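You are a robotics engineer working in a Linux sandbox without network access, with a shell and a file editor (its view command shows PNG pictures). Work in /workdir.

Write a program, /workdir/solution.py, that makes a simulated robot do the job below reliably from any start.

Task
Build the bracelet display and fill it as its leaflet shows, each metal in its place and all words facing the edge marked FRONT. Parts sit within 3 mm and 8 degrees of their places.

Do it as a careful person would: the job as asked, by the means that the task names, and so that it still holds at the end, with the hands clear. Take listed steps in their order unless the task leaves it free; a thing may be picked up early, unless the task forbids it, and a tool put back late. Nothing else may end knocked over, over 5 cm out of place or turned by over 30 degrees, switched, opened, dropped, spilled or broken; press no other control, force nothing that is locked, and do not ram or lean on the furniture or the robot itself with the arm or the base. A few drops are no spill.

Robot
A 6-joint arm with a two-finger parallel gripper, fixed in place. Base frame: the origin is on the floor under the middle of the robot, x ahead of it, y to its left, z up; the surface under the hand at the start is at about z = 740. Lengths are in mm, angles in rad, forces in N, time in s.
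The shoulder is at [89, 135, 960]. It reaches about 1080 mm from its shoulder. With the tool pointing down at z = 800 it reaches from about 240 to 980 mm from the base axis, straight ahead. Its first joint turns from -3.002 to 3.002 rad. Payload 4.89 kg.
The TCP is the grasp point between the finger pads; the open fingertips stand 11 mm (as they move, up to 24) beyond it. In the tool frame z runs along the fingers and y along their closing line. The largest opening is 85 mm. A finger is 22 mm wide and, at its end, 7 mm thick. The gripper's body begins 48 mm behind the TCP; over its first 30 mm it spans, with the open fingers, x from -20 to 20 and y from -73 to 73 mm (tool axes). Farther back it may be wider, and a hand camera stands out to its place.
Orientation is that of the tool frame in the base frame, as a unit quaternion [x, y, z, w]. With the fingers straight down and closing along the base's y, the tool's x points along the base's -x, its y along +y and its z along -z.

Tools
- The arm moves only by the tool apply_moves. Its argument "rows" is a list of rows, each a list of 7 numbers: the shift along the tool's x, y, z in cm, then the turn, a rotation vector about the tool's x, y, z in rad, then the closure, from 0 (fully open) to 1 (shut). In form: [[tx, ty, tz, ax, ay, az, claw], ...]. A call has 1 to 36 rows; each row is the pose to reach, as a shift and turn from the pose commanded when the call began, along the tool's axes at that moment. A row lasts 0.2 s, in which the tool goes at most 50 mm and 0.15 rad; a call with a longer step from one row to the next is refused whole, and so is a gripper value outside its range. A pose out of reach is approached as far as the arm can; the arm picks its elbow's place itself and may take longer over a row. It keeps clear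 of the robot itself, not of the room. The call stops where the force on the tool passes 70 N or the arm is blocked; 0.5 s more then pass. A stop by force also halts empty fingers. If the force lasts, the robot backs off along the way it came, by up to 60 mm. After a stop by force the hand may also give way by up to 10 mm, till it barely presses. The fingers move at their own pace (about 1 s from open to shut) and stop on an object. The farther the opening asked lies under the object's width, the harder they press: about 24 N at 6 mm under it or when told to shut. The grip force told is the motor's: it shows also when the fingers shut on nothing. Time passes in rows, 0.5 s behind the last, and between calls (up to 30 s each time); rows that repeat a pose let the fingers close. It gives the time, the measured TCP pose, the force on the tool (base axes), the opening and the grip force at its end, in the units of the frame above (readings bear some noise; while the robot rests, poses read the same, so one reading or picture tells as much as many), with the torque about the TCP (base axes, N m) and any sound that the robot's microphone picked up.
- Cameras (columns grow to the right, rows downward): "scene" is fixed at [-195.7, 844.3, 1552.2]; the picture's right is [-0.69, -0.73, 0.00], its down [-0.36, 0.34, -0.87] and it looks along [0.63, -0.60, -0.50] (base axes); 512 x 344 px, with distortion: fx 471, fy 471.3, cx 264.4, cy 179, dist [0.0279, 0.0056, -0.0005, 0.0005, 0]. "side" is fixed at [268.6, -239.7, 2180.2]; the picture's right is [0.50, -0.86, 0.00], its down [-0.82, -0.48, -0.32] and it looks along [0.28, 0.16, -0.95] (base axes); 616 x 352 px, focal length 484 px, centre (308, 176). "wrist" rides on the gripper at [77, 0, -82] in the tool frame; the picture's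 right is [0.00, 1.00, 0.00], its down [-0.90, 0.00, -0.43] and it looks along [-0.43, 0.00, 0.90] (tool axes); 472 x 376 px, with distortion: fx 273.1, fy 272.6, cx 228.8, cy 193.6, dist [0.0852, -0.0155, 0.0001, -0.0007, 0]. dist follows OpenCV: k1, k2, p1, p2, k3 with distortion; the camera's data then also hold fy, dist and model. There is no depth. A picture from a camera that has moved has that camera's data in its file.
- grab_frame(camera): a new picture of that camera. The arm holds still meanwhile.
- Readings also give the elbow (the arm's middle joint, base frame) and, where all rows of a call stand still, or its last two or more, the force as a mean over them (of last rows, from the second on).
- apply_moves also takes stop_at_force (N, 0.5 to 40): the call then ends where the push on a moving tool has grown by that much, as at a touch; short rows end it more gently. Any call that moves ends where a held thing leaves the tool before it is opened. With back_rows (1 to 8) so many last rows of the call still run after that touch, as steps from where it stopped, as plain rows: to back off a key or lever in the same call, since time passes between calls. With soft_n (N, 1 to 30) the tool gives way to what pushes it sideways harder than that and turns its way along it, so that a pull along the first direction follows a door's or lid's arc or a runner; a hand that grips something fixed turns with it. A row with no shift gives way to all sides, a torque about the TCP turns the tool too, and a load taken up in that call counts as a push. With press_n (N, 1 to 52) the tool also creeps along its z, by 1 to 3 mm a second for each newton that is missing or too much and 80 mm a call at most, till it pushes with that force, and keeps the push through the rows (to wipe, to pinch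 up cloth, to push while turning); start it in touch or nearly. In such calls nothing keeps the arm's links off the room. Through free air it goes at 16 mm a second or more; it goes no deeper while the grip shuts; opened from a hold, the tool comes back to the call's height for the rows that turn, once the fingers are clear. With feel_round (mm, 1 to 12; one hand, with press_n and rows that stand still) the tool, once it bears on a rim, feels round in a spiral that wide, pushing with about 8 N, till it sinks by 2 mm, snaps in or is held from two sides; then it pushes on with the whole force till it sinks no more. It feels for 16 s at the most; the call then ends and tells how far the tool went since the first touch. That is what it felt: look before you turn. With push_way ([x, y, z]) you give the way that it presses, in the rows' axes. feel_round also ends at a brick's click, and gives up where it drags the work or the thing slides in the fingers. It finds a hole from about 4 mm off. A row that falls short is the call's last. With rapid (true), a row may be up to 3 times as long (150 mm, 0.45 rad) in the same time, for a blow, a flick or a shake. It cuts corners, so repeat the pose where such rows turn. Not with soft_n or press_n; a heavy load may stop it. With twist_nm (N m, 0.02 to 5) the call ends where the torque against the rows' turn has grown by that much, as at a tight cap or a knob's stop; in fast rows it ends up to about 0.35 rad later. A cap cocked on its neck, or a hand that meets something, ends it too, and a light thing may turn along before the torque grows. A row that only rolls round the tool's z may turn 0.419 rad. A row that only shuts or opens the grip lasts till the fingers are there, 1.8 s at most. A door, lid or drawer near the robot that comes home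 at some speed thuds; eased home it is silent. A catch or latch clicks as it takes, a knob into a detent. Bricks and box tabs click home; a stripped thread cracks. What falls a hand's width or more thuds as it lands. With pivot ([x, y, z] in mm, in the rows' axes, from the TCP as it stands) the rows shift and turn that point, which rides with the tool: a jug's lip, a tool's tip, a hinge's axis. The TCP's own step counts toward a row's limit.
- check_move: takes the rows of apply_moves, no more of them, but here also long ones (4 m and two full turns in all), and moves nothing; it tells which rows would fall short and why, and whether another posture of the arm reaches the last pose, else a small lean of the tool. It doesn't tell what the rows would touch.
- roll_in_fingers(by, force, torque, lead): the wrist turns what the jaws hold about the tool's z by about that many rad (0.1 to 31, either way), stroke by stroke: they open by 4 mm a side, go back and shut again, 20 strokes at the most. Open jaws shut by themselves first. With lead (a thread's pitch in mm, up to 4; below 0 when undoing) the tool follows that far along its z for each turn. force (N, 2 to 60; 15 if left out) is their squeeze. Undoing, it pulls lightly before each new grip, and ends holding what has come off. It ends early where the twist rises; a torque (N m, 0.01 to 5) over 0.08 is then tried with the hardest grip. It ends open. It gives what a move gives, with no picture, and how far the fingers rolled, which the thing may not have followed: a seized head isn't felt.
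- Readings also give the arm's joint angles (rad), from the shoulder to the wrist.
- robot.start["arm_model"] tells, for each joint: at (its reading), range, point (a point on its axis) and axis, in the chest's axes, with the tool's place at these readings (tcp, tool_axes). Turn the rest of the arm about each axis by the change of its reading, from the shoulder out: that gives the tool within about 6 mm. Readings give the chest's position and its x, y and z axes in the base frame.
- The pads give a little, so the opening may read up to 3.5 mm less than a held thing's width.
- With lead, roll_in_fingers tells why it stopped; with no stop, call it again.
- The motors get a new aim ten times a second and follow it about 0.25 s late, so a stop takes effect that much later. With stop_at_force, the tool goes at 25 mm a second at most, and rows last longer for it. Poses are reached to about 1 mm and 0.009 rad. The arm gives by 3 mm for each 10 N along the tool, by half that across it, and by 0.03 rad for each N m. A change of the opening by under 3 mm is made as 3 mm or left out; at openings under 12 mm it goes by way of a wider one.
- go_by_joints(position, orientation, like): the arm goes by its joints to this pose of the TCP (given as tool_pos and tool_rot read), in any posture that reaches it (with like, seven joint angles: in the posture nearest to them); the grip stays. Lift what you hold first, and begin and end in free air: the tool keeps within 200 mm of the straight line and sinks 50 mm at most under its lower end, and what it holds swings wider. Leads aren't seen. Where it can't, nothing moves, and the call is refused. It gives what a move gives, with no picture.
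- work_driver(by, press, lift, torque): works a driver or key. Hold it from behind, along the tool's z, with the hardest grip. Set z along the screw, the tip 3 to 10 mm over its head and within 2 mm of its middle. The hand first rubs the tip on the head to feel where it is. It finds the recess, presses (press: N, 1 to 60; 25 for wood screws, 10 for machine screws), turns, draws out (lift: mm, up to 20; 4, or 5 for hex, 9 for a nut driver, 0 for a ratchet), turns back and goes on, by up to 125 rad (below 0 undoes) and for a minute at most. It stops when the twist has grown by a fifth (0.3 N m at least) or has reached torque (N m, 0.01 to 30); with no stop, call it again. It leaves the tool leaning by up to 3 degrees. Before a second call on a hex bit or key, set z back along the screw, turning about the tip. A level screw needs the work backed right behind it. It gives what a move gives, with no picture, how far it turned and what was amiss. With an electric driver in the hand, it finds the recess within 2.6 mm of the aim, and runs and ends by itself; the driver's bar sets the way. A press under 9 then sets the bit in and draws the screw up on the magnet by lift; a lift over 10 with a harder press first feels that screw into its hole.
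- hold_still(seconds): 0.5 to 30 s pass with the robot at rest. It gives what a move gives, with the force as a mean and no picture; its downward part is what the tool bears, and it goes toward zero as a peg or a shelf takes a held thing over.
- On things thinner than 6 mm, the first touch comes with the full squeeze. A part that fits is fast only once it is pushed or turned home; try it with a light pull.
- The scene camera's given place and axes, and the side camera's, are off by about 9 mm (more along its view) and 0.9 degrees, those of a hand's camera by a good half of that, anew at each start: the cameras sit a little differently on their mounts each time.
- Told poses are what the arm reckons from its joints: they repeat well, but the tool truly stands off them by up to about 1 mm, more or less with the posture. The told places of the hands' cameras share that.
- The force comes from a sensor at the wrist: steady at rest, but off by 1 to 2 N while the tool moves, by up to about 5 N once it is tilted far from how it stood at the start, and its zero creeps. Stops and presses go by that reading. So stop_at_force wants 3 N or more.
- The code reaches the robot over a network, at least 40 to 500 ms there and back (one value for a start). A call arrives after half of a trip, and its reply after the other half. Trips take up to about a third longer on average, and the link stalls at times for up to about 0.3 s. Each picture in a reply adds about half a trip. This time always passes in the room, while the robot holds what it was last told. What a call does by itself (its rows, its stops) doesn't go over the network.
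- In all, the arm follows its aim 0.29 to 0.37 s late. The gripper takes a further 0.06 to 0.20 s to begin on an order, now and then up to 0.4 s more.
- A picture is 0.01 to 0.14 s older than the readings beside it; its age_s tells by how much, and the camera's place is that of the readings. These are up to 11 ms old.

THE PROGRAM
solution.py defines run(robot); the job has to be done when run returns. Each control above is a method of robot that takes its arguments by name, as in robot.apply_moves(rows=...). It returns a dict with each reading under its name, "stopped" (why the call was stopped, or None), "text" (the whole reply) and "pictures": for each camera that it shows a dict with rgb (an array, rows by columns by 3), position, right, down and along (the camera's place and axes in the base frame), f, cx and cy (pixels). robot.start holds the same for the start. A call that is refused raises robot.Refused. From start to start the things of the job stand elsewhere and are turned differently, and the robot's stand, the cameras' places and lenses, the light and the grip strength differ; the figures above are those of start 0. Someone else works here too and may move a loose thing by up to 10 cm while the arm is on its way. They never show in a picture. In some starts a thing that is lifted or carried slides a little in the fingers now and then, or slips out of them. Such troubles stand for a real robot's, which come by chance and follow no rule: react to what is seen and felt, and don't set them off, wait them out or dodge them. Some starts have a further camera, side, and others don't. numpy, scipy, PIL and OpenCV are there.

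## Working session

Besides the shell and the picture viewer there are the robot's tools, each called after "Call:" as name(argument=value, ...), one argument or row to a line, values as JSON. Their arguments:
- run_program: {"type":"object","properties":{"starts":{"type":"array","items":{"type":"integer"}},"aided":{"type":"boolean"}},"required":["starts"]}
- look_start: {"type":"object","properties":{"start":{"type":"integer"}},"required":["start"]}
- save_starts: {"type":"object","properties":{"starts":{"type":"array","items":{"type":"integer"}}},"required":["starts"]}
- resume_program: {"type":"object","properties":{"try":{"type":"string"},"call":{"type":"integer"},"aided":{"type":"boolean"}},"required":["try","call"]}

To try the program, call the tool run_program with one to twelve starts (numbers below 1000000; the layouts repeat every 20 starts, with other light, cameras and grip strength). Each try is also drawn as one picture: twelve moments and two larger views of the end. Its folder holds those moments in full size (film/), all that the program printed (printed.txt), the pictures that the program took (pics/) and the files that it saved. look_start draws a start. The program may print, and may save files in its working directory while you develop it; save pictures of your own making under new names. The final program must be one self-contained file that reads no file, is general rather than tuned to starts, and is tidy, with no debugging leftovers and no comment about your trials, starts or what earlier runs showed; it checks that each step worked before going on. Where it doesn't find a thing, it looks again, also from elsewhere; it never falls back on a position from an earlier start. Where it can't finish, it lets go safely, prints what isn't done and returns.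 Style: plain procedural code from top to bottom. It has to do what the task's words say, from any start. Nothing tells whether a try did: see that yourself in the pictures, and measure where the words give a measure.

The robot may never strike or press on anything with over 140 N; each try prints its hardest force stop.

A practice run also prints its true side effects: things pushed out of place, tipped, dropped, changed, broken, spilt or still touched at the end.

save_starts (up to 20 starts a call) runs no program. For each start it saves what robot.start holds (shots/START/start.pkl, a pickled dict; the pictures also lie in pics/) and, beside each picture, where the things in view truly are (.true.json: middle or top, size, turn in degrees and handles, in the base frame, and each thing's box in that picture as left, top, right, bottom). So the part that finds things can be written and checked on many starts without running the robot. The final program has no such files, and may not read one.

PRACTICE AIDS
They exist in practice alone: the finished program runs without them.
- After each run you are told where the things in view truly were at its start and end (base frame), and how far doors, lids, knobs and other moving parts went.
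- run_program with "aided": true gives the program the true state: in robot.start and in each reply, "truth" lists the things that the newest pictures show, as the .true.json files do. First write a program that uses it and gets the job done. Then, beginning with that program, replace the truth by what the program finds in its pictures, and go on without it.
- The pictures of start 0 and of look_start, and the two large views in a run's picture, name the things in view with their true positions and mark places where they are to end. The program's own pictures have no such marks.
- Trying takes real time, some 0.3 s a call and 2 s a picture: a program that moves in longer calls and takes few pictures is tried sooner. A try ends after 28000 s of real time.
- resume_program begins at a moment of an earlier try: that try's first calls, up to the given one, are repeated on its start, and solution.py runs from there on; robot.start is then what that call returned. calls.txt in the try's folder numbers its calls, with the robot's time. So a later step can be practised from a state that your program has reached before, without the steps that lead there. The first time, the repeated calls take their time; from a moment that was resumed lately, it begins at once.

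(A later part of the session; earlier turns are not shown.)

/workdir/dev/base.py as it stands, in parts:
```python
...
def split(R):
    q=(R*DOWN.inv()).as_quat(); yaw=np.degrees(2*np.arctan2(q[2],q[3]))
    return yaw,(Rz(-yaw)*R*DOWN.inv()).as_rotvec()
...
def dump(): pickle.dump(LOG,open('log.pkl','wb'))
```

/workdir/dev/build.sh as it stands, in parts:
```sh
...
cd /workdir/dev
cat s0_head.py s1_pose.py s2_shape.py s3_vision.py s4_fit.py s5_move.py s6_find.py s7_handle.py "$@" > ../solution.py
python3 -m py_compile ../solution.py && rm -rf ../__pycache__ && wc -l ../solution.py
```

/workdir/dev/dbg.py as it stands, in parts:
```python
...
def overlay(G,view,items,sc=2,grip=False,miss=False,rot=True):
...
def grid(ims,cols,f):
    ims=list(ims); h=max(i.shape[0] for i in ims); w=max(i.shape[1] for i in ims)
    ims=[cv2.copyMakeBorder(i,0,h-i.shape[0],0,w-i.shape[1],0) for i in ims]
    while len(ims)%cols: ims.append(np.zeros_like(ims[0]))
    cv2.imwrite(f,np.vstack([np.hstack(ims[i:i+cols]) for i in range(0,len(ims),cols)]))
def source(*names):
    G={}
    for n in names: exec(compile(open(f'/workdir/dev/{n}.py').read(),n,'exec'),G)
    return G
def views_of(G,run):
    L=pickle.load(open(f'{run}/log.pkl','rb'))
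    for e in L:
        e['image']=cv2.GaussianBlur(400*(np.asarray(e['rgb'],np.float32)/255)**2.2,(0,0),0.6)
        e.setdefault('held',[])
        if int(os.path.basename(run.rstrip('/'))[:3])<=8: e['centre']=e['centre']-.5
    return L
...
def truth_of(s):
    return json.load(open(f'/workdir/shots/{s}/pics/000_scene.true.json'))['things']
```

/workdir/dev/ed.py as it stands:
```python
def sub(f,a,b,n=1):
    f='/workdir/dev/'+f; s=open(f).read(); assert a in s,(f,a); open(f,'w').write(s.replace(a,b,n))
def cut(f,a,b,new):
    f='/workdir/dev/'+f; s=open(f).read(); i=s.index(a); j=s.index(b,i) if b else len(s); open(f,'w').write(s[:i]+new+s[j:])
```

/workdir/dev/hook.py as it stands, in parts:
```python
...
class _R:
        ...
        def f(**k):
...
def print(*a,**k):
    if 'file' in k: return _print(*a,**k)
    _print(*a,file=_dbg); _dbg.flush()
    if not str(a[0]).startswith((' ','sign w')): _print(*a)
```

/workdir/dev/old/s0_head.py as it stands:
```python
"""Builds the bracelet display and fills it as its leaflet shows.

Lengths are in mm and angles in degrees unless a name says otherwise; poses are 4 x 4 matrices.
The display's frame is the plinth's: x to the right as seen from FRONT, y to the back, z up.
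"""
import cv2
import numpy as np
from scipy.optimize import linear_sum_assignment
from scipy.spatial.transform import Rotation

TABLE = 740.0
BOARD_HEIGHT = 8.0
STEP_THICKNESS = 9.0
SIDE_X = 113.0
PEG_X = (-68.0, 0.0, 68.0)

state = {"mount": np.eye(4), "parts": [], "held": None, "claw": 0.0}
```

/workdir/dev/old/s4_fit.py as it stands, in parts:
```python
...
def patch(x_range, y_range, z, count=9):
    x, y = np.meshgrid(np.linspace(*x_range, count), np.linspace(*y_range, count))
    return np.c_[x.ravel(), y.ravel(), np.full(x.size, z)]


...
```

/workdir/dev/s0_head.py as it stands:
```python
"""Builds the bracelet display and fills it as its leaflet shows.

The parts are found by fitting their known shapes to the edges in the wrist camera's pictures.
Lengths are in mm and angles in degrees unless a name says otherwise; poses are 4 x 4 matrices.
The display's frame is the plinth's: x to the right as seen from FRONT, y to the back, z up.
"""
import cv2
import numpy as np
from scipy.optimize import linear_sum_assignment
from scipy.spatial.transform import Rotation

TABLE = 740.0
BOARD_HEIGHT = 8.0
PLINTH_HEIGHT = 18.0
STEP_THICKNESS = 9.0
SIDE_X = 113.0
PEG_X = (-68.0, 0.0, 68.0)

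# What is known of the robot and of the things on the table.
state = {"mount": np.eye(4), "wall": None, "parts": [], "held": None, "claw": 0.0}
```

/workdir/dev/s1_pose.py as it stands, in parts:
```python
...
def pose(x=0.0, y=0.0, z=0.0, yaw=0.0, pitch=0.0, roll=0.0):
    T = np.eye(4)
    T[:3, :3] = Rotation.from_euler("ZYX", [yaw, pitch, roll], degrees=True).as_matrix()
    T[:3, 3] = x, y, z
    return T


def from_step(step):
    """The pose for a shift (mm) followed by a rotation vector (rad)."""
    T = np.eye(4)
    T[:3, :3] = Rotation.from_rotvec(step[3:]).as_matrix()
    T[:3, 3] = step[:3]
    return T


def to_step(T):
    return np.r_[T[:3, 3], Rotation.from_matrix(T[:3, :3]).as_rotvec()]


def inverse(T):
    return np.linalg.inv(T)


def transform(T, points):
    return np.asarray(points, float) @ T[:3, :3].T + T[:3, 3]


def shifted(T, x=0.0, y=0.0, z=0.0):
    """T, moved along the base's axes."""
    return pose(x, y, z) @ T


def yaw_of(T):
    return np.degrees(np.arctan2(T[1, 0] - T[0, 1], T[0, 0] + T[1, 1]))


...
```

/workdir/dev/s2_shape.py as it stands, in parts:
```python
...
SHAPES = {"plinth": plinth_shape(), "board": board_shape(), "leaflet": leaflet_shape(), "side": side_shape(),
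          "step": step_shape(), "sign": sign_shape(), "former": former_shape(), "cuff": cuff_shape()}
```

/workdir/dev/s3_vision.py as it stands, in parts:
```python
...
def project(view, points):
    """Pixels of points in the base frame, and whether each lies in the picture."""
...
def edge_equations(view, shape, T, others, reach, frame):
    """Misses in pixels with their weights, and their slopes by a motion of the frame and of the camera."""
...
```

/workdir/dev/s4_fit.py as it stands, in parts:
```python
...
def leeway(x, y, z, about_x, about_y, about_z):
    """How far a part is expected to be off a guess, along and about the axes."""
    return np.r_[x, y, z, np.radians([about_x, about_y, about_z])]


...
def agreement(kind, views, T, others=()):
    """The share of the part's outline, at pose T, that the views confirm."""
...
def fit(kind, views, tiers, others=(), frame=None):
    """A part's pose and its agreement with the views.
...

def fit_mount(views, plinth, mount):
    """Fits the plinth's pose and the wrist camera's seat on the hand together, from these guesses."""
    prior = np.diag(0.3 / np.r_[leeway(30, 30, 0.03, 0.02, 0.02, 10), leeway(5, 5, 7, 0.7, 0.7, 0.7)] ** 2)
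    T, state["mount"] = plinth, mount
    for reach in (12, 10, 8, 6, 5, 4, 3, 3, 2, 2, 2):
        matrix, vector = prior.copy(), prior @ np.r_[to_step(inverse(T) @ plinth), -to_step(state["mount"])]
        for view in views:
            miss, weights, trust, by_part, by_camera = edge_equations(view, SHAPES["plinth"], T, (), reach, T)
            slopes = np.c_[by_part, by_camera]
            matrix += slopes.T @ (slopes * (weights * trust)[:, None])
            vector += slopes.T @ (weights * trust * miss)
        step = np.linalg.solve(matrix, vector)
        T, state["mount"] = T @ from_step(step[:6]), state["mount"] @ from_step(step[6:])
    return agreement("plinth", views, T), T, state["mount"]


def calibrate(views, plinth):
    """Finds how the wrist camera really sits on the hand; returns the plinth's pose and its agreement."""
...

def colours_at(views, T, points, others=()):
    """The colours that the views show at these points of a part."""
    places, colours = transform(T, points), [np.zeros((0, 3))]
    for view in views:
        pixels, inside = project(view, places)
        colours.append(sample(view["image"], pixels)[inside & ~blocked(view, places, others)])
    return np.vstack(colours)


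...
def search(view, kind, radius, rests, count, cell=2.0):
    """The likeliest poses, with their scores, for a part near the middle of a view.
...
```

Call:
run_program(
  starts=[10,11,12,13,14,15,16,17,18,19],
)

```text
start 10: the program ran to its end; ended at 64 s after 38 calls; force stops 0; side effects: none; picture: runs/014_start10/film.png
truly, at the start (base frame, mm): display plinth middle [470.0, 433.0, 749.0], turned -42.0 degrees; stepped side middle [316.0, 765.0, 815.0], turned 54.0 degrees; cuff former middle [672.0, 339.0, 761.0], turned -45.0 degrees; aluminium wide cuff middle [529.0, 132.0, 747.0], turned -101.0 degrees; stepped side middle [341.0, 799.0, 815.0], turned 54.0 degrees; cuff former middle [718.0, 277.0, 761.0], turned -56.0 degrees; brass wide cuff middle [611.0, 28.0, 747.0], turned 148.0 degrees; cuff former middle [829.0, 181.0, 761.0], turned -25.0 degrees; cuff former middle [893.0, 264.0, 761.0], turned 19.0 degrees; display step middle [250.0, 674.0, 766.0], turned -36.0 degrees; cuff former middle [758.0, 390.0, 761.0], turned 121.0 degrees; copper wide cuff middle [748.0, 161.0, 755.0], turned -45.0 degrees; display step middle [203.0, 610.0, 766.0], turned -36.0 degrees; cuff former middle [818.0, 305.0, 761.0], turned -48.0 degrees; aluminium wide cuff middle [591.0, 261.0, 755.0], turned 173.0 degrees; brass wide cuff middle [684.0, 225.0, 755.0], turned -45.0 degrees
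truly, at the end (base frame, mm): display plinth middle [470.0, 433.0, 749.0], turned -42.0 degrees; stepped side middle [316.0, 765.0, 815.0], turned 54.0 degrees; cuff former middle [672.0, 339.0, 761.0], turned -45.0 degrees; aluminium wide cuff middle [529.0, 132.0, 747.0], turned -101.0 degrees; stepped side middle [341.0, 799.0, 815.0], turned 54.0 degrees; cuff former middle [718.0, 277.0, 761.0], turned -56.0 degrees; brass wide cuff middle [611.0, 28.0, 747.0], turned 148.0 degrees; cuff former middle [829.0, 181.0, 761.0], turned -25.0 degrees; cuff former middle [893.0, 264.0, 761.0], turned 19.0 degrees; display step middle [250.0, 674.0, 766.0], turned -36.0 degrees; cuff former middle [758.0, 390.0, 761.0], turned 121.0 degrees; copper wide cuff middle [748.0, 161.0, 755.0], turned -45.0 degrees; display step middle [203.0, 610.0, 766.0], turned -36.0 degrees; cuff former middle [818.0, 305.0, 761.0], turned -48.0 degrees; aluminium wide cuff middle [591.0, 261.0, 755.0], turned 173.0 degrees; brass wide cuff middle [684.0, 225.0, 755.0], turned -45.0 degrees
plinth 0.73 [0.1  0.93] [469. 433. 740.]
cpu 4

start 11: the program ran to its end; ended at 60 s after 38 calls; force stops 0; side effects: none; picture: runs/014_start11/film.png
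truly, at the start (base frame, mm): display plinth middle [575.0, 361.0, 749.0], turned 43.0 degrees; stepped side middle [406.0, 675.0, 815.0], turned 45.0 degrees; cuff former middle [721.0, 294.0, 761.0], turned -11.0 degrees; aluminium wide cuff middle [638.0, 34.0, 747.0], turned 25.0 degrees; stepped side middle [436.0, 705.0, 815.0], turned 45.0 degrees; cuff former middle [806.0, 205.0, 761.0], turned -45.0 degrees; brass wide cuff middle [706.0, 104.0, 755.0], turned -45.0 degrees; cuff former middle [870.0, 141.0, 761.0], turned -45.0 degrees; cuff former middle [928.0, 220.0, 761.0], turned -112.0 degrees; display step middle [327.0, 596.0, 766.0], turned -45.0 degrees; cuff former middle [795.0, 346.0, 761.0], turned 137.0 degrees; copper wide cuff middle [847.0, 66.0, 755.0], turned -114.0 degrees; display step middle [270.0, 539.0, 766.0], turned -45.0 degrees; cuff former middle [871.0, 274.0, 761.0], turned -75.0 degrees; aluminium wide cuff middle [639.0, 210.0, 755.0], turned 121.0 degrees; brass wide cuff middle [738.0, 151.0, 755.0], turned 135.0 degrees
truly, at the end (base frame, mm): display plinth middle [575.0, 361.0, 749.0], turned 43.0 degrees; stepped side middle [406.0, 675.0, 815.0], turned 45.0 degrees; cuff former middle [721.0, 294.0, 761.0], turned -11.0 degrees; aluminium wide cuff middle [638.0, 34.0, 747.0], turned 25.0 degrees; stepped side middle [436.0, 705.0, 815.0], turned 45.0 degrees; cuff former middle [806.0, 205.0, 761.0], turned -45.0 degrees; brass wide cuff middle [706.0, 104.0, 755.0], turned -45.0 degrees; cuff former middle [870.0, 141.0, 761.0], turned -45.0 degrees; cuff former middle [928.0, 220.0, 761.0], turned -112.0 degrees; display step middle [327.0, 596.0, 766.0], turned -45.0 degrees; cuff former middle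 [795.0, 346.0, 761.0], turned 137.0 degrees; copper wide cuff middle [847.0, 66.0, 755.0], turned -114.0 degrees; display step middle [270.0, 539.0, 766.0], turned -45.0 degrees; cuff former middle [871.0, 274.0, 761.0], turned -75.0 degrees; aluminium wide cuff middle [639.0, 210.0, 755.0], turned 121.0 degrees; brass wide cuff middle [738.0, 151.0, 755.0], turned 135.0 degrees
plinth 0.78 [0.75 0.24] [574. 361. 740.]
cpu 4

start 12: the program ran to its end; ended at 66 s after 38 calls; force stops 0; side effects: none; picture: runs/014_start12/film.png
truly, at the start (base frame, mm): display plinth middle [522.0, 420.0, 749.0], turned -35.0 degrees; stepped side middle [338.0, 734.0, 815.0], turned 54.0 degrees; cuff former middle [707.0, 304.0, 761.0], turned -45.0 degrees; aluminium wide cuff middle [607.0, 203.0, 755.0], turned -45.0 degrees; stepped side middle [362.0, 768.0, 815.0], turned 54.0 degrees; cuff former middle [771.0, 240.0, 761.0], turned -45.0 degrees; brass wide cuff middle [490.0, 190.0, 747.0], turned 72.0 degrees; cuff former middle [747.0, 13.0, 759.0], turned -151.0 degrees; cuff former middle [915.0, 255.0, 759.0], turned 9.0 degrees; display step middle [273.0, 643.0, 766.0], turned -36.0 degrees; cuff former middle [757.0, 353.0, 761.0], turned -45.0 degrees; copper wide cuff middle [783.0, 126.0, 755.0], turned -45.0 degrees; display step middle [226.0, 578.0, 766.0], turned -36.0 degrees; cuff former middle [882.0, 145.0, 759.0], turned -12.0 degrees; aluminium wide cuff middle [656.0, 253.0, 755.0], turned -45.0 degrees; brass wide cuff middle [720.0, 189.0, 755.0], turned -45.0 degrees
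truly, at the end (base frame, mm): display plinth middle [522.0, 420.0, 749.0], turned -35.0 degrees; stepped side middle [338.0, 734.0, 815.0], turned 54.0 degrees; cuff former middle [707.0, 304.0, 761.0], turned -45.0 degrees; aluminium wide cuff middle [607.0, 203.0, 755.0], turned -45.0 degrees; stepped side middle [362.0, 768.0, 815.0], turned 54.0 degrees; cuff former middle [771.0, 240.0, 761.0], turned -45.0 degrees; brass wide cuff middle [490.0, 190.0, 747.0], turned 72.0 degrees; cuff former middle [747.0, 13.0, 759.0], turned -151.0 degrees; cuff former middle [915.0, 255.0, 759.0], turned 9.0 degrees; display step middle [273.0, 643.0, 766.0], turned -36.0 degrees; cuff former middle [757.0, 353.0, 761.0], turned -45.0 degrees; copper wide cuff middle [783.0, 126.0, 755.0], turned -45.0 degrees; display step middle [226.0, 578.0, 766.0], turned -36.0 degrees; cuff former middle [882.0, 145.0, 759.0], turned -12.0 degrees; aluminium wide cuff middle [656.0, 253.0, 755.0], turned -45.0 degrees; brass wide cuff middle [720.0, 189.0, 755.0], turned -45.0 degrees
plinth 0.75 [0.27 0.93] [521. 419. 740.]
cpu 3

start 13: the program ran to its end; ended at 74 s after 40 calls; force stops 0; side effects: none; picture: runs/014_start13/film.png
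truly, at the start (base frame, mm): display plinth middle [556.0, 460.0, 749.0], turned -39.0 degrees; stepped side middle [408.0, 741.0, 815.0], turned 45.0 degrees; cuff former middle [723.0, 356.0, 761.0], turned -118.0 degrees; aluminium wide cuff middle [571.0, 120.0, 747.0], turned 160.0 degrees; stepped side middle [437.0, 770.0, 815.0], turned 45.0 degrees; cuff former middle [779.0, 298.0, 761.0], turned 97.0 degrees; brass wide cuff middle [706.0, 175.0, 755.0], turned -45.0 degrees; cuff former middle [870.0, 212.0, 761.0], turned -45.0 degrees; cuff former middle [960.0, 222.0, 758.0], turned -173.0 degrees; display step middle [329.0, 661.0, 766.0], turned -45.0 degrees; cuff former middle [792.0, 389.0, 761.0], turned -45.0 degrees; copper wide cuff middle [819.0, 161.0, 755.0], turned -45.0 degrees; display step middle [272.0, 605.0, 766.0], turned -45.0 degrees; cuff former middle [856.0, 325.0, 761.0], turned -45.0 degrees; aluminium wide cuff middle [666.0, 240.0, 755.0], turned 66.0 degrees; brass wide cuff middle [755.0, 225.0, 755.0], turned -45.0 degrees
truly, at the end (base frame, mm): display plinth middle [556.0, 460.0, 749.0], turned -39.0 degrees; stepped side middle [408.0, 741.0, 815.0], turned 45.0 degrees; cuff former middle [723.0, 356.0, 761.0], turned -118.0 degrees; aluminium wide cuff middle [571.0, 120.0, 747.0], turned 160.0 degrees; stepped side middle [437.0, 770.0, 815.0], turned 45.0 degrees; cuff former middle [779.0, 298.0, 761.0], turned 97.0 degrees; brass wide cuff middle [706.0, 175.0, 755.0], turned -45.0 degrees; cuff former middle [870.0, 212.0, 761.0], turned -45.0 degrees; cuff former middle [960.0, 222.0, 758.0], turned -173.0 degrees; display step middle [329.0, 661.0, 766.0], turned -45.0 degrees; cuff former middle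 [792.0, 389.0, 761.0], turned -45.0 degrees; copper wide cuff middle [819.0, 161.0, 755.0], turned -45.0 degrees; display step middle [272.0, 605.0, 766.0], turned -45.0 degrees; cuff former middle [856.0, 325.0, 761.0], turned -45.0 degrees; aluminium wide cuff middle [666.0, 240.0, 755.0], turned 66.0 degrees; brass wide cuff middle [755.0, 225.0, 755.0], turned -45.0 degrees
plinth 0.72 [0.17 0.85] [557. 459. 740.]
cpu 4

start 14: the program ran to its end; ended at 75 s after 40 calls; force stops 0; side effects: none; picture: runs/014_start14/film.png
truly, at the start (base frame, mm): display plinth middle [488.0, 460.0, 749.0], turned -45.0 degrees; stepped side middle [344.0, 732.0, 815.0], turned 46.0 degrees; cuff former middle [672.0, 339.0, 761.0], turned -45.0 degrees; aluminium wide cuff middle [534.0, 247.0, 754.0], turned 16.0 degrees; stepped side middle [373.0, 763.0, 815.0], turned 46.0 degrees; cuff former middle [735.0, 276.0, 761.0], turned -45.0 degrees; brass wide cuff middle [513.0, 117.0, 747.0], turned 94.0 degrees; cuff former middle [799.0, 212.0, 761.0], turned -45.0 degrees; cuff former middle [872.0, 279.0, 761.0], turned 67.0 degrees; display step middle [267.0, 651.0, 766.0], turned -44.0 degrees; cuff former middle [710.0, 406.0, 761.0], turned -150.0 degrees; copper wide cuff middle [748.0, 161.0, 755.0], turned -45.0 degrees; display step middle [212.0, 593.0, 766.0], turned -44.0 degrees; cuff former middle [785.0, 325.0, 761.0], turned -45.0 degrees; aluminium wide cuff middle [590.0, 316.0, 755.0], turned -146.0 degrees; brass wide cuff middle [684.0, 225.0, 755.0], turned -45.0 degrees
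truly, at the end (base frame, mm): display plinth middle [488.0, 460.0, 749.0], turned -45.0 degrees; stepped side middle [344.0, 732.0, 815.0], turned 46.0 degrees; cuff former middle [672.0, 339.0, 761.0], turned -45.0 degrees; aluminium wide cuff middle [534.0, 247.0, 754.0], turned 16.0 degrees; stepped side middle [373.0, 763.0, 815.0], turned 46.0 degrees; cuff former middle [735.0, 276.0, 761.0], turned -45.0 degrees; brass wide cuff middle [513.0, 117.0, 747.0], turned 94.0 degrees; cuff former middle [799.0, 212.0, 761.0], turned -45.0 degrees; cuff former middle [872.0, 279.0, 761.0], turned 67.0 degrees; display step middle [267.0, 651.0, 766.0], turned -44.0 degrees; cuff former middle [710.0, 406.0, 761.0], turned -150.0 degrees; copper wide cuff middle [748.0, 161.0, 755.0], turned -45.0 degrees; display step middle [212.0, 593.0, 766.0], turned -44.0 degrees; cuff former middle [785.0, 325.0, 761.0], turned -45.0 degrees; aluminium wide cuff middle [590.0, 316.0, 755.0], turned -146.0 degrees; brass wide cuff middle [684.0, 225.0, 755.0], turned -45.0 degrees
plinth 0.76 [0.15 0.85] [488. 460. 740.]
cpu 4

start 15: the program ran to its end; ended at 68 s after 38 calls; force stops 0; side effects: none; picture: runs/014_start15/film.png
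truly, at the start (base frame, mm): display plinth middle [661.0, -20.0, 749.0], turned -94.0 degrees; stepped side middle [765.0, 289.0, 815.0], turned 3.0 degrees; cuff former middle [721.0, -211.0, 761.0], turned -27.0 degrees; aluminium wide cuff middle [460.0, -399.0, 747.0], turned 149.0 degrees; stepped side middle [807.0, 291.0, 815.0], turned 3.0 degrees; cuff former middle [707.0, -291.0, 761.0], turned -81.0 degrees; brass wide cuff middle [573.0, -325.0, 755.0], turned -90.0 degrees; cuff former middle [715.0, -415.0, 761.0], turned -90.0 degrees; cuff former middle [804.0, -407.0, 761.0], turned 147.0 degrees; display step middle [653.0, 282.0, 766.0], turned -87.0 degrees; cuff former middle [809.0, -199.0, 761.0], turned -75.0 degrees; copper wide cuff middle [623.0, -432.0, 755.0], turned -170.0 degrees; display step middle [573.0, 278.0, 766.0], turned -87.0 degrees; cuff former middle [778.0, -302.0, 761.0], turned -171.0 degrees; aluminium wide cuff middle [582.0, -212.0, 755.0], turned 144.0 degrees; brass wide cuff middle [643.0, -325.0, 755.0], turned -90.0 degrees
truly, at the end (base frame, mm): display plinth middle [661.0, -20.0, 749.0], turned -94.0 degrees; stepped side middle [765.0, 289.0, 815.0], turned 3.0 degrees; cuff former middle [721.0, -211.0, 761.0], turned -27.0 degrees; aluminium wide cuff middle [460.0, -399.0, 747.0], turned 149.0 degrees; stepped side middle [807.0, 291.0, 815.0], turned 3.0 degrees; cuff former middle [707.0, -291.0, 761.0], turned -81.0 degrees; brass wide cuff middle [573.0, -325.0, 755.0], turned -90.0 degrees; cuff former middle [715.0, -415.0, 761.0], turned -90.0 degrees; cuff former middle [804.0, -407.0, 761.0], turned 147.0 degrees; display step middle [653.0, 282.0, 766.0], turned -87.0 degrees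; cuff former middle [809.0, -199.0, 761.0], turned -75.0 degrees; copper wide cuff middle [623.0, -432.0, 755.0], turned -170.0 degrees; display step middle [573.0, 278.0, 766.0], turned -87.0 degrees; cuff former middle [778.0, -302.0, 761.0], turned -171.0 degrees; aluminium wide cuff middle [582.0, -212.0, 755.0], turned 144.0 degrees; brass wide cuff middle [643.0, -325.0, 755.0], turned -90.0 degrees
plinth 0.80 [0.13 0.91] [661. -20. 740.]
cpu 3

start 16: the program ran to its end; ended at 76 s after 40 calls; force stops 0; side effects: none; picture: runs/014_start16/film.png
truly, at the start (base frame, mm): display plinth middle [520.0, 416.0, 749.0], turned -130.0 degrees; stepped side middle [389.0, 688.0, 815.0], turned 48.0 degrees; cuff former middle [723.0, 296.0, 761.0], turned -45.0 degrees; aluminium wide cuff middle [547.0, 184.0, 752.0], turned -155.0 degrees; stepped side middle [417.0, 719.0, 815.0], turned 48.0 degrees; cuff former middle [771.0, 240.0, 761.0], turned -45.0 degrees; brass wide cuff middle [670.0, 140.0, 755.0], turned -45.0 degrees; cuff former middle [834.0, 177.0, 761.0], turned -45.0 degrees; cuff former middle [922.0, 231.0, 761.0], turned -80.0 degrees; display step middle [314.0, 605.0, 766.0], turned -42.0 degrees; cuff former middle [740.0, 377.0, 761.0], turned -34.0 degrees; copper wide cuff middle [783.0, 126.0, 755.0], turned -45.0 degrees; display step middle [261.0, 545.0, 766.0], turned -42.0 degrees; cuff former middle [829.0, 346.0, 759.0], turned 66.0 degrees; aluminium wide cuff middle [656.0, 253.0, 755.0], turned -45.0 degrees; brass wide cuff middle [720.0, 189.0, 755.0], turned -45.0 degrees
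truly, at the end (base frame, mm): display plinth middle [520.0, 416.0, 749.0], turned -130.0 degrees; stepped side middle [389.0, 688.0, 815.0], turned 48.0 degrees; cuff former middle [723.0, 296.0, 761.0], turned -45.0 degrees; aluminium wide cuff middle [547.0, 184.0, 752.0], turned -155.0 degrees; stepped side middle [417.0, 719.0, 815.0], turned 48.0 degrees; cuff former middle [771.0, 240.0, 761.0], turned -45.0 degrees; brass wide cuff middle [670.0, 140.0, 755.0], turned -45.0 degrees; cuff former middle [834.0, 177.0, 761.0], turned -45.0 degrees; cuff former middle [922.0, 231.0, 761.0], turned -80.0 degrees; display step middle [314.0, 605.0, 766.0], turned -42.0 degrees; cuff former middle [740.0, 377.0, 761.0], turned -34.0 degrees; copper wide cuff middle [783.0, 126.0, 755.0], turned -45.0 degrees; display step middle [261.0, 545.0, 766.0], turned -42.0 degrees; cuff former middle [829.0, 346.0, 759.0], turned 66.0 degrees; aluminium wide cuff middle [656.0, 253.0, 755.0], turned -45.0 degrees; brass wide cuff middle [720.0, 189.0, 755.0], turned -45.0 degrees
plinth 0.78 [0.24 0.74] [522. 416. 740.]
cpu 4

start 17: the program ran to its end; ended at 72 s after 38 calls; force stops 0; side effects: none; picture: runs/014_start17/film.png
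truly, at the start (base frame, mm): display plinth middle [537.0, 334.0, 749.0], turned -138.0 degrees; stepped side middle [435.0, 643.0, 815.0], turned 55.0 degrees; cuff former middle [742.0, 269.0, 761.0], turned -45.0 degrees; aluminium wide cuff middle [559.0, 72.0, 747.0], turned -24.0 degrees; stepped side middle [459.0, 677.0, 815.0], turned 55.0 degrees; cuff former middle [806.0, 205.0, 761.0], turned -45.0 degrees; brass wide cuff middle [621.0, 185.0, 755.0], turned 37.0 degrees; cuff former middle [907.0, 98.0, 758.0], turned -3.0 degrees; cuff former middle [951.0, 169.0, 761.0], turned -113.0 degrees; display step middle [371.0, 551.0, 766.0], turned -35.0 degrees; cuff former middle [778.0, 339.0, 761.0], turned 112.0 degrees; copper wide cuff middle [810.0, 50.0, 755.0], turned 76.0 degrees; display step middle [325.0, 485.0, 766.0], turned -35.0 degrees; cuff former middle [856.0, 255.0, 761.0], turned -45.0 degrees; aluminium wide cuff middle [692.0, 218.0, 755.0], turned -45.0 degrees; brass wide cuff middle [755.0, 154.0, 755.0], turned -45.0 degrees
truly, at the end (base frame, mm): display plinth middle [537.0, 334.0, 749.0], turned -138.0 degrees; stepped side middle [435.0, 643.0, 815.0], turned 55.0 degrees; cuff former middle [742.0, 269.0, 761.0], turned -45.0 degrees; aluminium wide cuff middle [559.0, 72.0, 747.0], turned -24.0 degrees; stepped side middle [459.0, 677.0, 815.0], turned 55.0 degrees; cuff former middle [806.0, 205.0, 761.0], turned -45.0 degrees; brass wide cuff middle [621.0, 185.0, 755.0], turned 37.0 degrees; cuff former middle [907.0, 98.0, 758.0], turned -3.0 degrees; cuff former middle [951.0, 169.0, 761.0], turned -113.0 degrees; display step middle [371.0, 551.0, 766.0], turned -35.0 degrees; cuff former middle [778.0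, 339.0, 761.0], turned 112.0 degrees; copper wide cuff middle [810.0, 50.0, 755.0], turned 76.0 degrees; display step middle [325.0, 485.0, 766.0], turned -35.0 degrees; cuff former middle [856.0, 255.0, 761.0], turned -45.0 degrees; aluminium wide cuff middle [692.0, 218.0, 755.0], turned -45.0 degrees; brass wide cuff middle [755.0, 154.0, 755.0], turned -45.0 degrees
plinth 0.61 [0.28 0.74] [538. 328. 740.]
cpu 4

start 18: the program ran to its end; ended at 70 s after 38 calls; force stops 0; side effects: none; picture: runs/014_start18/film.png
truly, at the start (base frame, mm): display plinth middle [512.0, -488.0, 749.0], turned 122.0 degrees; stepped side middle [803.0, -346.0, 815.0], turned -51.0 degrees; cuff former middle [410.0, -672.0, 761.0], turned -135.0 degrees; aluminium wide cuff middle [304.0, -553.0, 755.0], turned 27.0 degrees; stepped side middle [829.0, -379.0, 815.0], turned -51.0 degrees; cuff former middle [346.0, -735.0, 761.0], turned -135.0 degrees; brass wide cuff middle [162.0, -574.0, 747.0], turned -87.0 degrees; cuff former middle [283.0, -799.0, 761.0], turned -135.0 degrees; cuff former middle [332.0, -849.0, 761.0], turned -135.0 degrees; display step middle [732.0, -259.0, 766.0], turned -141.0 degrees; cuff former middle [460.0, -721.0, 761.0], turned -135.0 degrees; copper wide cuff middle [164.0, -708.0, 755.0], turned -82.0 degrees; display step middle [681.0, -197.0, 766.0], turned -141.0 degrees; cuff former middle [399.0, -809.0, 761.0], turned -102.0 degrees; aluminium wide cuff middle [359.0, -621.0, 755.0], turned -135.0 degrees; brass wide cuff middle [296.0, -684.0, 755.0], turned -135.0 degrees
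truly, at the end (base frame, mm): display plinth middle [512.0, -488.0, 749.0], turned 122.0 degrees; stepped side middle [803.0, -346.0, 815.0], turned -51.0 degrees; cuff former middle [410.0, -672.0, 761.0], turned -135.0 degrees; aluminium wide cuff middle [304.0, -553.0, 755.0], turned 27.0 degrees; stepped side middle [829.0, -379.0, 815.0], turned -51.0 degrees; cuff former middle [346.0, -735.0, 761.0], turned -135.0 degrees; brass wide cuff middle [162.0, -574.0, 747.0], turned -87.0 degrees; cuff former middle [283.0, -799.0, 761.0], turned -135.0 degrees; cuff former middle [332.0, -849.0, 761.0], turned -135.0 degrees; display step middle [732.0, -259.0, 766.0], turned -141.0 degrees; cuff former middle [460.0, -721.0, 761.0], turned -135.0 degrees; copper wide cuff middle [164.0, -708.0, 755.0], turned -82.0 degrees; display step middle [681.0, -197.0, 766.0], turned -141.0 degrees; cuff former middle [399.0, -809.0, 761.0], turned -102.0 degrees; aluminium wide cuff middle [359.0, -621.0, 755.0], turned -135.0 degrees; brass wide cuff middle [296.0, -684.0, 755.0], turned -135.0 degrees
plinth 0.77 [0.7 0.2] [ 512. -488.  740.]
cpu 4

start 19: the program ran to its end; ended at 74 s after 38 calls; force stops 0; side effects: none; picture: runs/014_start19/film.png
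truly, at the start (base frame, mm): display plinth middle [392.0, 523.0, 749.0], turned -39.0 degrees; stepped side middle [263.0, 820.0, 815.0], turned 46.0 degrees; cuff former middle [592.0, 431.0, 761.0], turned -10.0 degrees; aluminium wide cuff middle [373.0, 278.0, 747.0], turned -109.0 degrees; stepped side middle [293.0, 850.0, 815.0], turned 46.0 degrees; cuff former middle [665.0, 346.0, 761.0], turned -45.0 degrees; brass wide cuff middle [535.0, 106.0, 747.0], turned -16.0 degrees; cuff former middle [728.0, 283.0, 761.0], turned -45.0 degrees; cuff former middle [804.0, 305.0, 761.0], turned 170.0 degrees; display step middle [186.0, 739.0, 766.0], turned -44.0 degrees; cuff former middle [632.0, 516.0, 759.0], turned 45.0 degrees; copper wide cuff middle [644.0, 165.0, 755.0], turned 54.0 degrees; display step middle [130.0, 681.0, 766.0], turned -44.0 degrees; cuff former middle [714.0, 396.0, 761.0], turned -45.0 degrees; aluminium wide cuff middle [550.0, 359.0, 755.0], turned -45.0 degrees; brass wide cuff middle [614.0, 295.0, 755.0], turned -45.0 degrees
truly, at the end (base frame, mm): display plinth middle [392.0, 523.0, 749.0], turned -39.0 degrees; stepped side middle [263.0, 820.0, 815.0], turned 46.0 degrees; cuff former middle [592.0, 431.0, 761.0], turned -10.0 degrees; aluminium wide cuff middle [373.0, 278.0, 747.0], turned -109.0 degrees; stepped side middle [293.0, 850.0, 815.0], turned 46.0 degrees; cuff former middle [665.0, 346.0, 761.0], turned -45.0 degrees; brass wide cuff middle [535.0, 106.0, 747.0], turned -16.0 degrees; cuff former middle [728.0, 283.0, 761.0], turned -45.0 degrees; cuff former middle [804.0, 305.0, 761.0], turned 170.0 degrees; display step middle [186.0, 739.0, 766.0], turned -44.0 degrees; cuff former middle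 [632.0, 516.0, 759.0], turned 45.0 degrees; copper wide cuff middle [644.0, 165.0, 755.0], turned 54.0 degrees; display step middle [130.0, 681.0, 766.0], turned -44.0 degrees; cuff former middle [714.0, 396.0, 761.0], turned -45.0 degrees; aluminium wide cuff middle [550.0, 359.0, 755.0], turned -45.0 degrees; brass wide cuff middle [614.0, 295.0, 755.0], turned -45.0 degrees
plinth 0.76 [0.17 0.76] [393. 523. 740.]
cpu 4
```

```bash
cd /workdir/dev && cat > t_cal3.py <<'EOF'
from dbg import *
import time
G=source('s0_head','s1_pose','s2_shape','s3_vision','s4_fit'); globals().update({k:v for k,v in G.items() if not k.startswith('__')})
for s in map(int,sys.argv[1:]):
    L=views_of(G,glob.glob(f'/workdir/runs/01[34]_start{s}')[0]); state['mount']=np.eye(4)
    pl=[t for t in truth_of(s) if 'plinth' in t['name']][0]; P=pose(*pl['centre'][:2],740,pl['yaw'])
    F=search(L[0],'plinth',250,[np.eye(4)],3,3.0)
    def d(T): D=inverse(P)@T; return np.round([*D[:2,3],(yaw_of(D)+90)%180-90],1)
    print(s,[(round(float(a),2),d(T)) for a,T in F])
    a,T,M=fit_mount(L[:7],P,np.eye(4)); print('  from truth',round(a,2),d(T),to_step(M)*[1,1,1,57,57,57])
    a,T,M=fit_mount(L[:7],F[0][1],np.eye(4)); print('  from found',round(a,2),d(T),to_step(M)*[1,1,1,57,57,57])
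    t0=time.time(); T,a=calibrate(L[:7],F[0][1]); print('  calibrate',round(a,2),d(T),to_step(state['mount'])*[1,1,1,57,57,57],time.time()-t0)
EOF
python3 t_cal3.py 2 17 16 13
```

```text
2 [(0.68, array([ 0.9, 13.4,  0. ])), (0.41, array([-0.3, 43.5,  0. ])), (0.4, array([ -0.8, -17.2,  -2. ]))]
  from truth 0.28 [-2.2 -0.6 -0.2] [-5.09 -3.62  1.66 -0.95  0.24  1.05]
  from found 0.43 [-0.9 13.1 -0.4] [-1.88 -3.54  2.01 -0.61 -0.07  0.96]
  calibrate 0.44 [-1.  13.1 -0.4] [-1.96 -3.61  2.01 -0.62 -0.06  0.95] 2.2575199604034424
17 [(0.61, array([7.7, 4.7, 0. ])), (0.4, array([-108.5, -250. ,   14. ])), (0.39, array([ -47.7, -236.1,   14. ]))]
  from truth 0.4 [ 0.6  3.2 -0.5] [ 6.43 -1.22  2.11 -0.74 -0.77  0.14]
  from found 0.59 [5.  7.2 0.1] [-3.4   1.77  5.29  0.03  0.18 -0.14]
  calibrate 0.61 [3.3 4.7 0.1] [-0.5   3.04  5.63  0.06  0.17 -0.15] 2.401181936264038
16 [(0.58, array([-2.5,  3.5,  0. ])), (0.38, array([ -44. , -227.1,   -2. ])), (0.33, array([-74.9,  52.4,  86. ]))]
  from truth 0.78 [-0.7  1.4 -0.2] [ 2.5   0.97 -6.08  0.29  0.23 -0.08]
  from found 0.77 [-0.7  1.4 -0.2] [ 2.5   0.96 -6.08  0.29  0.23 -0.08]
  calibrate 0.78 [-0.7  1.4 -0.2] [ 2.5   0.9  -6.17  0.27  0.23 -0.08] 2.437228202819824
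13 [(0.67, array([-2. , -5.3, -1. ])), (0.5, array([-0.4, 30.8, -3. ])), (0.41, array([36.6, 37.5, 89. ]))]
  from truth 0.71 [ 1.5  0.2 -0.4] [-2.67  4.1  -1.84 -0.07  0.06 -0.2 ]
  from found 0.6 [-0.  -2.  -0.5] [-1.8   1.72 -2.97 -0.13  0.1  -0.07]
  calibrate 0.72 [ 1.5  0.2 -0.4] [-2.67  4.02 -1.78 -0.08  0.07 -0.2 ] 2.4126651287078857
```

```bash
cd /workdir/dev && python3 - <<'EOF'
from ed import *
cut('s4_fit.py','def fit_mount','def colours_at','''def calibrate(views, guess):
    """Finds how the wrist camera really sits on the hand; returns the plinth's pose and its agreement.

    The plinth is fitted to each view alone, then to all these fits at once, and last to all the edges.
    """
    spread = np.r_[leeway(30, 30, 0.03, 0.02, 0.02, 10), leeway(5, 5, 7, 0.7, 0.7, 0.7)]
    corners, state["mount"] = patch((-135, 135), (-95, 95), PLINTH_HEIGHT, 100), np.eye(4)
    guesses = [shifted(guess, x, y) for x in (-14, 0, 14) for y in (-14, 0, 14)]
    alone = [fit("plinth", [view], [(guesses, leeway(15, 15, 8, 1, 1, 3))])[0] for view in views]
    targets = [project(view, transform(T, corners)) for view, T in zip(views, alone)]

    def misses(step):
        state["mount"], points = from_step(step[6:]), transform(guess @ from_step(step[:6]), corners)
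        in_views = [(project(view, points)[0] - pixels)[inside] for view, (pixels, inside) in zip(views, targets)]
        return np.r_[np.vstack(in_views).ravel(), step / spread]

    step = least_squares(misses, np.zeros(12), x_scale=spread, loss="soft_l1").x
    T, state["mount"], prior = guess @ from_step(step[:6]), from_step(step[6:]), np.diag(0.3 / spread ** 2)
    for reach in (4, 3, 3, 2, 2, 2):
        matrix, vector = prior.copy(), prior @ np.r_[to_step(inverse(T) @ guess), -to_step(state["mount"])]
        for view in views:
            miss, weights, trust, by_part, by_camera = edge_equations(view, SHAPES["plinth"], T, (), reach, T)
            slopes = np.c_[by_part, by_camera]
            matrix += slopes.T @ (slopes * (weights * trust)[:, None])
            vector += slopes.T @ (weights * trust * miss)
        step = np.linalg.solve(matrix, vector)
        T, state["mount"] = T @ from_step(step[:6]), state["mount"] @ from_step(step[6:])
    return T, agreement("plinth", views, T)


''')
sub('s0_head.py','import linear_sum_assignment','import least_squares, linear_sum_assignment')
EOF
cat > t_cal3.py <<'EOF'
from dbg import *
import time
G=source('s0_head','s1_pose','s2_shape','s3_vision','s4_fit'); globals().update({k:v for k,v in G.items() if not k.startswith('__')})
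cal={}
for run in sum((sorted(glob.glob('/workdir/runs/'+r)) for r in sys.argv[1:]),[]):
    s=int(run.split('start')[1])%20
    L=views_of(G,run); state['mount']=np.eye(4)
    pl=[t for t in truth_of(s) if 'plinth' in t['name']][0]; P=pose(*pl['centre'][:2],740,pl['yaw'])
    F=search(L[0],'plinth',250,[np.eye(4)],3,3.0)
    def d(T): D=inverse(P)@T; return np.round([*D[:2,3],(yaw_of(D)+90)%180-90],1)
    t0=time.time(); T,a=calibrate(L[:7],F[0][1]); print(s,round(a,2),d(T),to_step(state['mount'])*[1,1,1,57,57,57],'min view %.2f'%min(agreement('plinth',[v],T) for v in L[:7]),round(time.time()-t0,1))
    cal[s]=T,state['mount']
pickle.dump(cal,open('cal.pkl','wb'))
EOF
python3 t_cal3.py '01[34]*'
```

```text
0 0.73 [ 0.2  0.4 -0.3] [-0.4   2.95 -8.43  0.24 -0.28  0.35] min view 0.66 1.1
1 0.73 [-0.1 -0.1 -0.2] [-4.53  3.96 -0.74  0.78  0.04 -0.03] min view 0.65 1.0
2 0.6 [-2.6  2.9  0. ] [-2.78  6.33  6.3  -0.41 -0.1   0.51] min view 0.33 1.0
3 0.58 [-5.7 -9.3  0.2] [-4.56 -7.39 -7.11 -0.25  0.45 -0.17] min view 0.16 1.0
4 0.77 [0.3 0.4 0.2] [-2.27 -1.66 -6.34 -0.42 -0.03  0.31] min view 0.71 1.0
5 0.49 [-1.7  1.  -0.3] [ 0.4   0.63 -1.48 -0.83 -0.21  0.71] min view 0.18 1.0
6 0.78 [-0.1  0.3  0.3] [-1.15  0.81  6.   -0.07 -0.38  0.17] min view 0.67 0.9
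7 0.7 [-0.   0.   0.3] [ 0.54  2.4   8.91  0.11  0.   -0.13] min view 0.56 1.0
8 0.75 [ 0.1 -0.5 -0.1] [-0.08 -3.29 -7.26 -0.    0.11 -0.33] min view 0.64 1.0
9 0.76 [0.4 0.1 0.1] [ 5.13  1.13 -3.14 -0.25  0.06  0.03] min view 0.64 1.0
10 0.73 [-0.5 -0.4 -0.4] [-1.02  2.42  2.02  0.26 -0.07 -0.44] min view 0.55 1.0
11 0.78 [-0.5  0.3 -0.3] [ 4.08  5.09 -2.71 -0.13  0.2  -0.59] min view 0.74 1.0
12 0.66 [-3.6  2.1 -0.7] [ 2.5  -1.45  1.63 -0.07 -0.46  0.3 ] min view 0.39 0.9
13 0.56 [ 0.8  3.4 -0.4] [-1.5   7.07 -0.56 -0.01  0.1  -0.22] min view 0.08 1.0
14 0.56 [ 5.5 -4.7 -0.3] [-10.43  -1.95  -1.46   0.7    0.21  -0.01] min view 0.07 1.0
15 0.8 [ 0.1  0.3 -0.2] [ 0.84 -2.53  7.85 -0.53  0.14 -0.05] min view 0.67 1.0
16 0.78 [-0.7  1.4 -0.2] [ 2.5   0.97 -6.08  0.29  0.23 -0.08] min view 0.73 1.0
17 0.72 [0.2 0.3 0.1] [ 4.27  4.81  6.82  0.03  0.19 -0.18] min view 0.66 1.0
18 0.77 [-0.  -0.1  0.1] [ 1.66  0.16  3.91  0.36 -0.28 -0.01] min view 0.67 0.9
19 0.76 [ 0.5  0.6 -0.4] [ 0.03  0.32 -7.71 -0.29 -0.07 -0.12] min view 0.67 1.0
```

```bash
cd /workdir/dev && cat > t_cal4.py <<'EOF'
from dbg import *
G=source('s0_head','s1_pose','s2_shape','s3_vision','s4_fit'); globals().update({k:v for k,v in G.items() if not k.startswith('__')})
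ims=[]
for s in map(int,sys.argv[1:]):
    L=views_of(G,glob.glob(f'/workdir/runs/01[34]_start{s}')[0]); state['mount']=np.eye(4)
    guess=search(L[0],'plinth',250,[np.eye(4)],3,3.0)[0][1]
    guesses = [shifted(guess, x, y) for x in (-14, 0, 14) for y in (-14, 0, 14)]
    for i,v in enumerate(L[:7]):
        T,a=fit("plinth", [v], [(guesses, leeway(15, 15, 8, 1, 1, 3))])
        F=search(v,'plinth',250,[np.eye(4)],3,3.0); T2,a2=fit('plinth',[v],[([f[1] for f in F[:3]],leeway(15, 15, 8, 1, 1, 3))])
        print(s,i,round(a,2),T[:3,3]-guess[:3,3],'| search',round(float(F[0][0]),2),round(a2,2),T2[:3,3]-guess[:3,3])
        if i and len(ims)<6: ims.append(overlay(G,v,[(SHAPES['plinth'],T)],.85))
grid(ims,3,'../pics/a.png')
EOF
python3 t_cal4.py 3 14 2
```

```text
3 0 0.73 [-0.14  0.84 -3.92] | search 0.63 0.73 [-0.14  0.84 -3.92]
3 1 0.8 [ 1.49  2.41 -3.71] | search 0.5 0.68 [-1.6   0.45 -2.03]
3 2 0.87 [ 0.61  1.37 -4.58] | search 0.53 0.87 [ 0.63  1.36 -4.56]
3 3 0.5 [  0.82 -15.56  -2.96] | search 0.46 0.8 [-6.88  4.78 -2.95]
3 4 0.78 [-0.15  1.8  -3.74] | search 0.5 0.53 [-4.45 -2.2   0.37]
3 5 0.4 [ 0.78 14.09  1.25] | search 0.46 0.73 [ 0.8   7.59 -3.33]
3 6 0.75 [-1.13  0.2  -2.56] | search 0.51 0.75 [-1.14  0.22 -2.54]
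14 0 0.79 [0.77 0.83 0.64] | search 0.75 0.79 [0.77 0.83 0.64]
14 1 0.88 [-0.61  0.13  1.29] | search 0.72 0.88 [-0.61  0.14  1.29]
14 2 0.74 [ 0.52  1.44 -0.18] | search 0.52 0.74 [ 0.53  1.44 -0.19]
14 3 0.49 [ 13.37 -12.53  -1.27] | search 0.42 0.83 [ 5.21 -4.27 -1.46]
14 4 0.83 [-1.44 -0.47  0.6 ] | search 0.64 0.83 [-1.44 -0.47  0.6 ]
14 5 0.54 [ 0.17 -1.59 -0.84] | search 0.44 0.73 [-3.62 -5.46 -1.08]
14 6 0.75 [-0.21  0.07  1.19] | search 0.52 0.75 [-0.2   0.08  1.15]
2 0 0.78 [-0.17 -1.02  1.57] | search 0.68 0.78 [-0.17 -1.02  1.57]
2 1 0.82 [-0.31  0.11 -3.67] | search 0.58 0.58 [-1.08  0.33 -3.46]
2 2 0.76 [-0.31  0.97  0.24] | search 0.47 0.76 [-0.31  0.97  0.24]
2 3 0.5 [17.38  1.85  1.03] | search 0.42 0.8 [17.92  6.31  0.97]
2 4 0.76 [ 0.66 -0.13  2.37] | search 0.59 0.76 [ 0.66 -0.13  2.37]
2 5 0.76 [  9.32 -14.62   2.18] | search 0.41 0.77 [  9.31 -14.62   2.16]
2 6 0.77 [ 1.63 -0.97  0.63] | search 0.51 0.77 [ 1.63 -0.97  0.63]
```

View /workdir/pics/a.png

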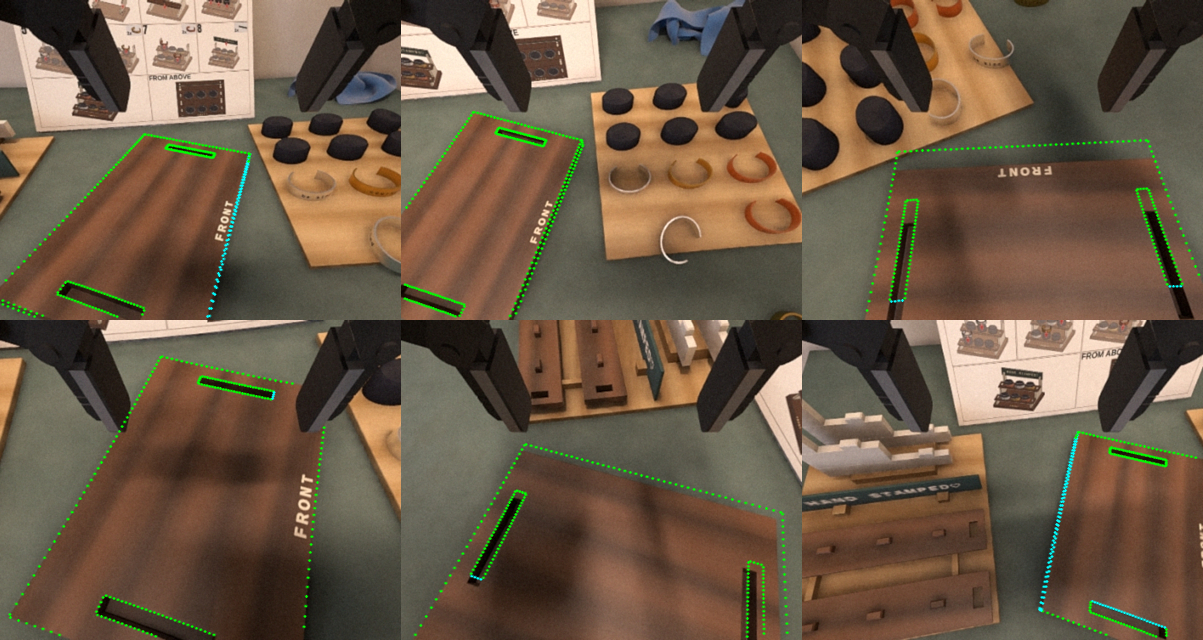

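```bash
cd /workdir/dev && python3 - <<'EOF'
from ed import *
sub('s4_fit.py','''    guesses = [shifted(guess, x, y) for x in (-14, 0, 14) for y in (-14, 0, 14)]
    alone = [fit("plinth", [view], [(guesses, leeway(15, 15, 8, 1, 1, 3))])[0] for view in views]
    targets = [project(view, transform(T, corners)) for view, T in zip(views, alone)]
''','''    guesses, targets = [shifted(guess, *shift) for shift in patch((-21, 21), (-21, 21), 0, 8)], []
    for view in views:
        T, _ = fit("plinth", [view], [(guesses, leeway(15, 15, 8, 1, 1, 3))])
        targets.append(project(view, transform(T, corners)))
''')
EOF
python3 t_cal3.py '01[34]*' '012*' | cut -c1-110
```

```text
0 0.72 [ 0.3  0.6 -0.3] [-0.55  2.94 -8.43  0.25 -0.27  0.36] min view 0.61 4.9
1 0.73 [-0.1 -0.1 -0.2] [-4.55  3.96 -0.73  0.78  0.04 -0.04] min view 0.65 4.9
2 0.68 [-0.6  1.   0.1] [-0.67  8.15  7.12 -0.39 -0.11  0.36] min view 0.52 4.9
3 0.77 [0.9 0.1 0.2] [ 2.56  0.84 -3.19 -0.23  0.46 -0.18] min view 0.71 4.5
4 0.77 [0.3 0.5 0.2] [-2.27 -1.71 -6.32 -0.43 -0.03  0.31] min view 0.71 4.6
5 0.74 [-0.1  1.1 -0.3] [-0.9   7.17 -0.05  0.13 -0.25  0.67] min view 0.67 4.5
6 0.78 [-0.1  0.3  0.3] [-1.15  0.81  6.   -0.07 -0.38  0.17] min view 0.67 4.2
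7 0.7 [-0.   0.1  0.3] [ 0.54  2.37  8.92  0.1   0.   -0.13] min view 0.56 4.4
8 0.75 [ 0.1 -0.5 -0.1] [-0.08 -3.3  -7.26 -0.    0.11 -0.32] min view 0.64 4.5
9 0.76 [0.4 0.1 0.1] [ 5.13  1.13 -3.14 -0.25  0.06  0.03] min view 0.64 4.4
10 0.73 [-0.5 -0.4 -0.4] [-1.01  2.43  2.03  0.26 -0.07 -0.44] min view 0.55 4.3
11 0.77 [-0.5  0.3 -0.3] [ 4.08  5.1  -2.71 -0.13  0.2  -0.59] min view 0.74 4.2
12 0.75 [-0.3 -1.  -0.7] [-1.68 -3.66  0.7  -0.15 -0.46  0.33] min view 0.67 4.8
13 0.71 [ 1.5  0.2 -0.4] [-2.67  4.1  -1.85 -0.07  0.07 -0.2 ] min view 0.65 4.4
14 0.76 [ 0.  -0.4 -0.2] [-4.46  1.84  0.38  0.73  0.16 -0.12] min view 0.66 5.0
15 0.8 [ 0.1  0.3 -0.2] [ 0.84 -2.53  7.86 -0.53  0.14 -0.05] min view 0.67 4.9
16 0.78 [-0.7  1.4 -0.2] [ 2.5   0.97 -6.08  0.29  0.23 -0.08] min view 0.73 4.9
17 0.72 [0.2 0.3 0.1] [ 4.26  4.78  6.82  0.02  0.19 -0.18] min view 0.66 4.4
18 0.77 [-0.  -0.1  0.1] [ 1.66  0.16  3.91  0.36 -0.28 -0.  ] min view 0.67 4.5
19 0.76 [ 0.5  0.6 -0.4] [ 0.03  0.32 -7.71 -0.29 -0.07 -0.12] min view 0.67 4.6
1 0.74 [ 0.  -0.  -0.3] [-4.44  3.86 -0.71  0.75 -0.03  0.02] min view 0.64 4.7
2 0.67 [-0.5  1.1  0.1] [-0.77  7.78  6.92 -0.44 -0.09  0.37] min view 0.50 4.6
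3 0.75 [0.9 0.1 0.2] [ 2.62  1.08 -3.1  -0.18  0.45 -0.19] min view 0.65 4.7
4 0.74 [0.1 0.4 0.2] [-1.83 -1.86 -6.18 -0.46 -0.09  0.33] min view 0.66 4.7
5 0.76 [-0.2  1.2 -0.1] [-0.95  7.   -0.11  0.11 -0.18  0.56] min view 0.63 4.8
6 0.76 [-0.1  0.5  0.3] [-0.96  0.54  6.05 -0.1  -0.39  0.15] min view 0.67 4.3
7 0.72 [-0.   0.1  0.3] [ 1.04  1.71  8.82 -0.   -0.05 -0.21] min view 0.61 5.4
8 0.76 [ 0.1 -0.4 -0. ] [ 0.52 -3.48 -7.19 -0.03  0.03 -0.38] min view 0.65 4.7
9 0.78 [0.2 0.  0.2] [ 4.79  1.32 -3.22 -0.23  0.19 -0.07] min view 0.67 5.3
```

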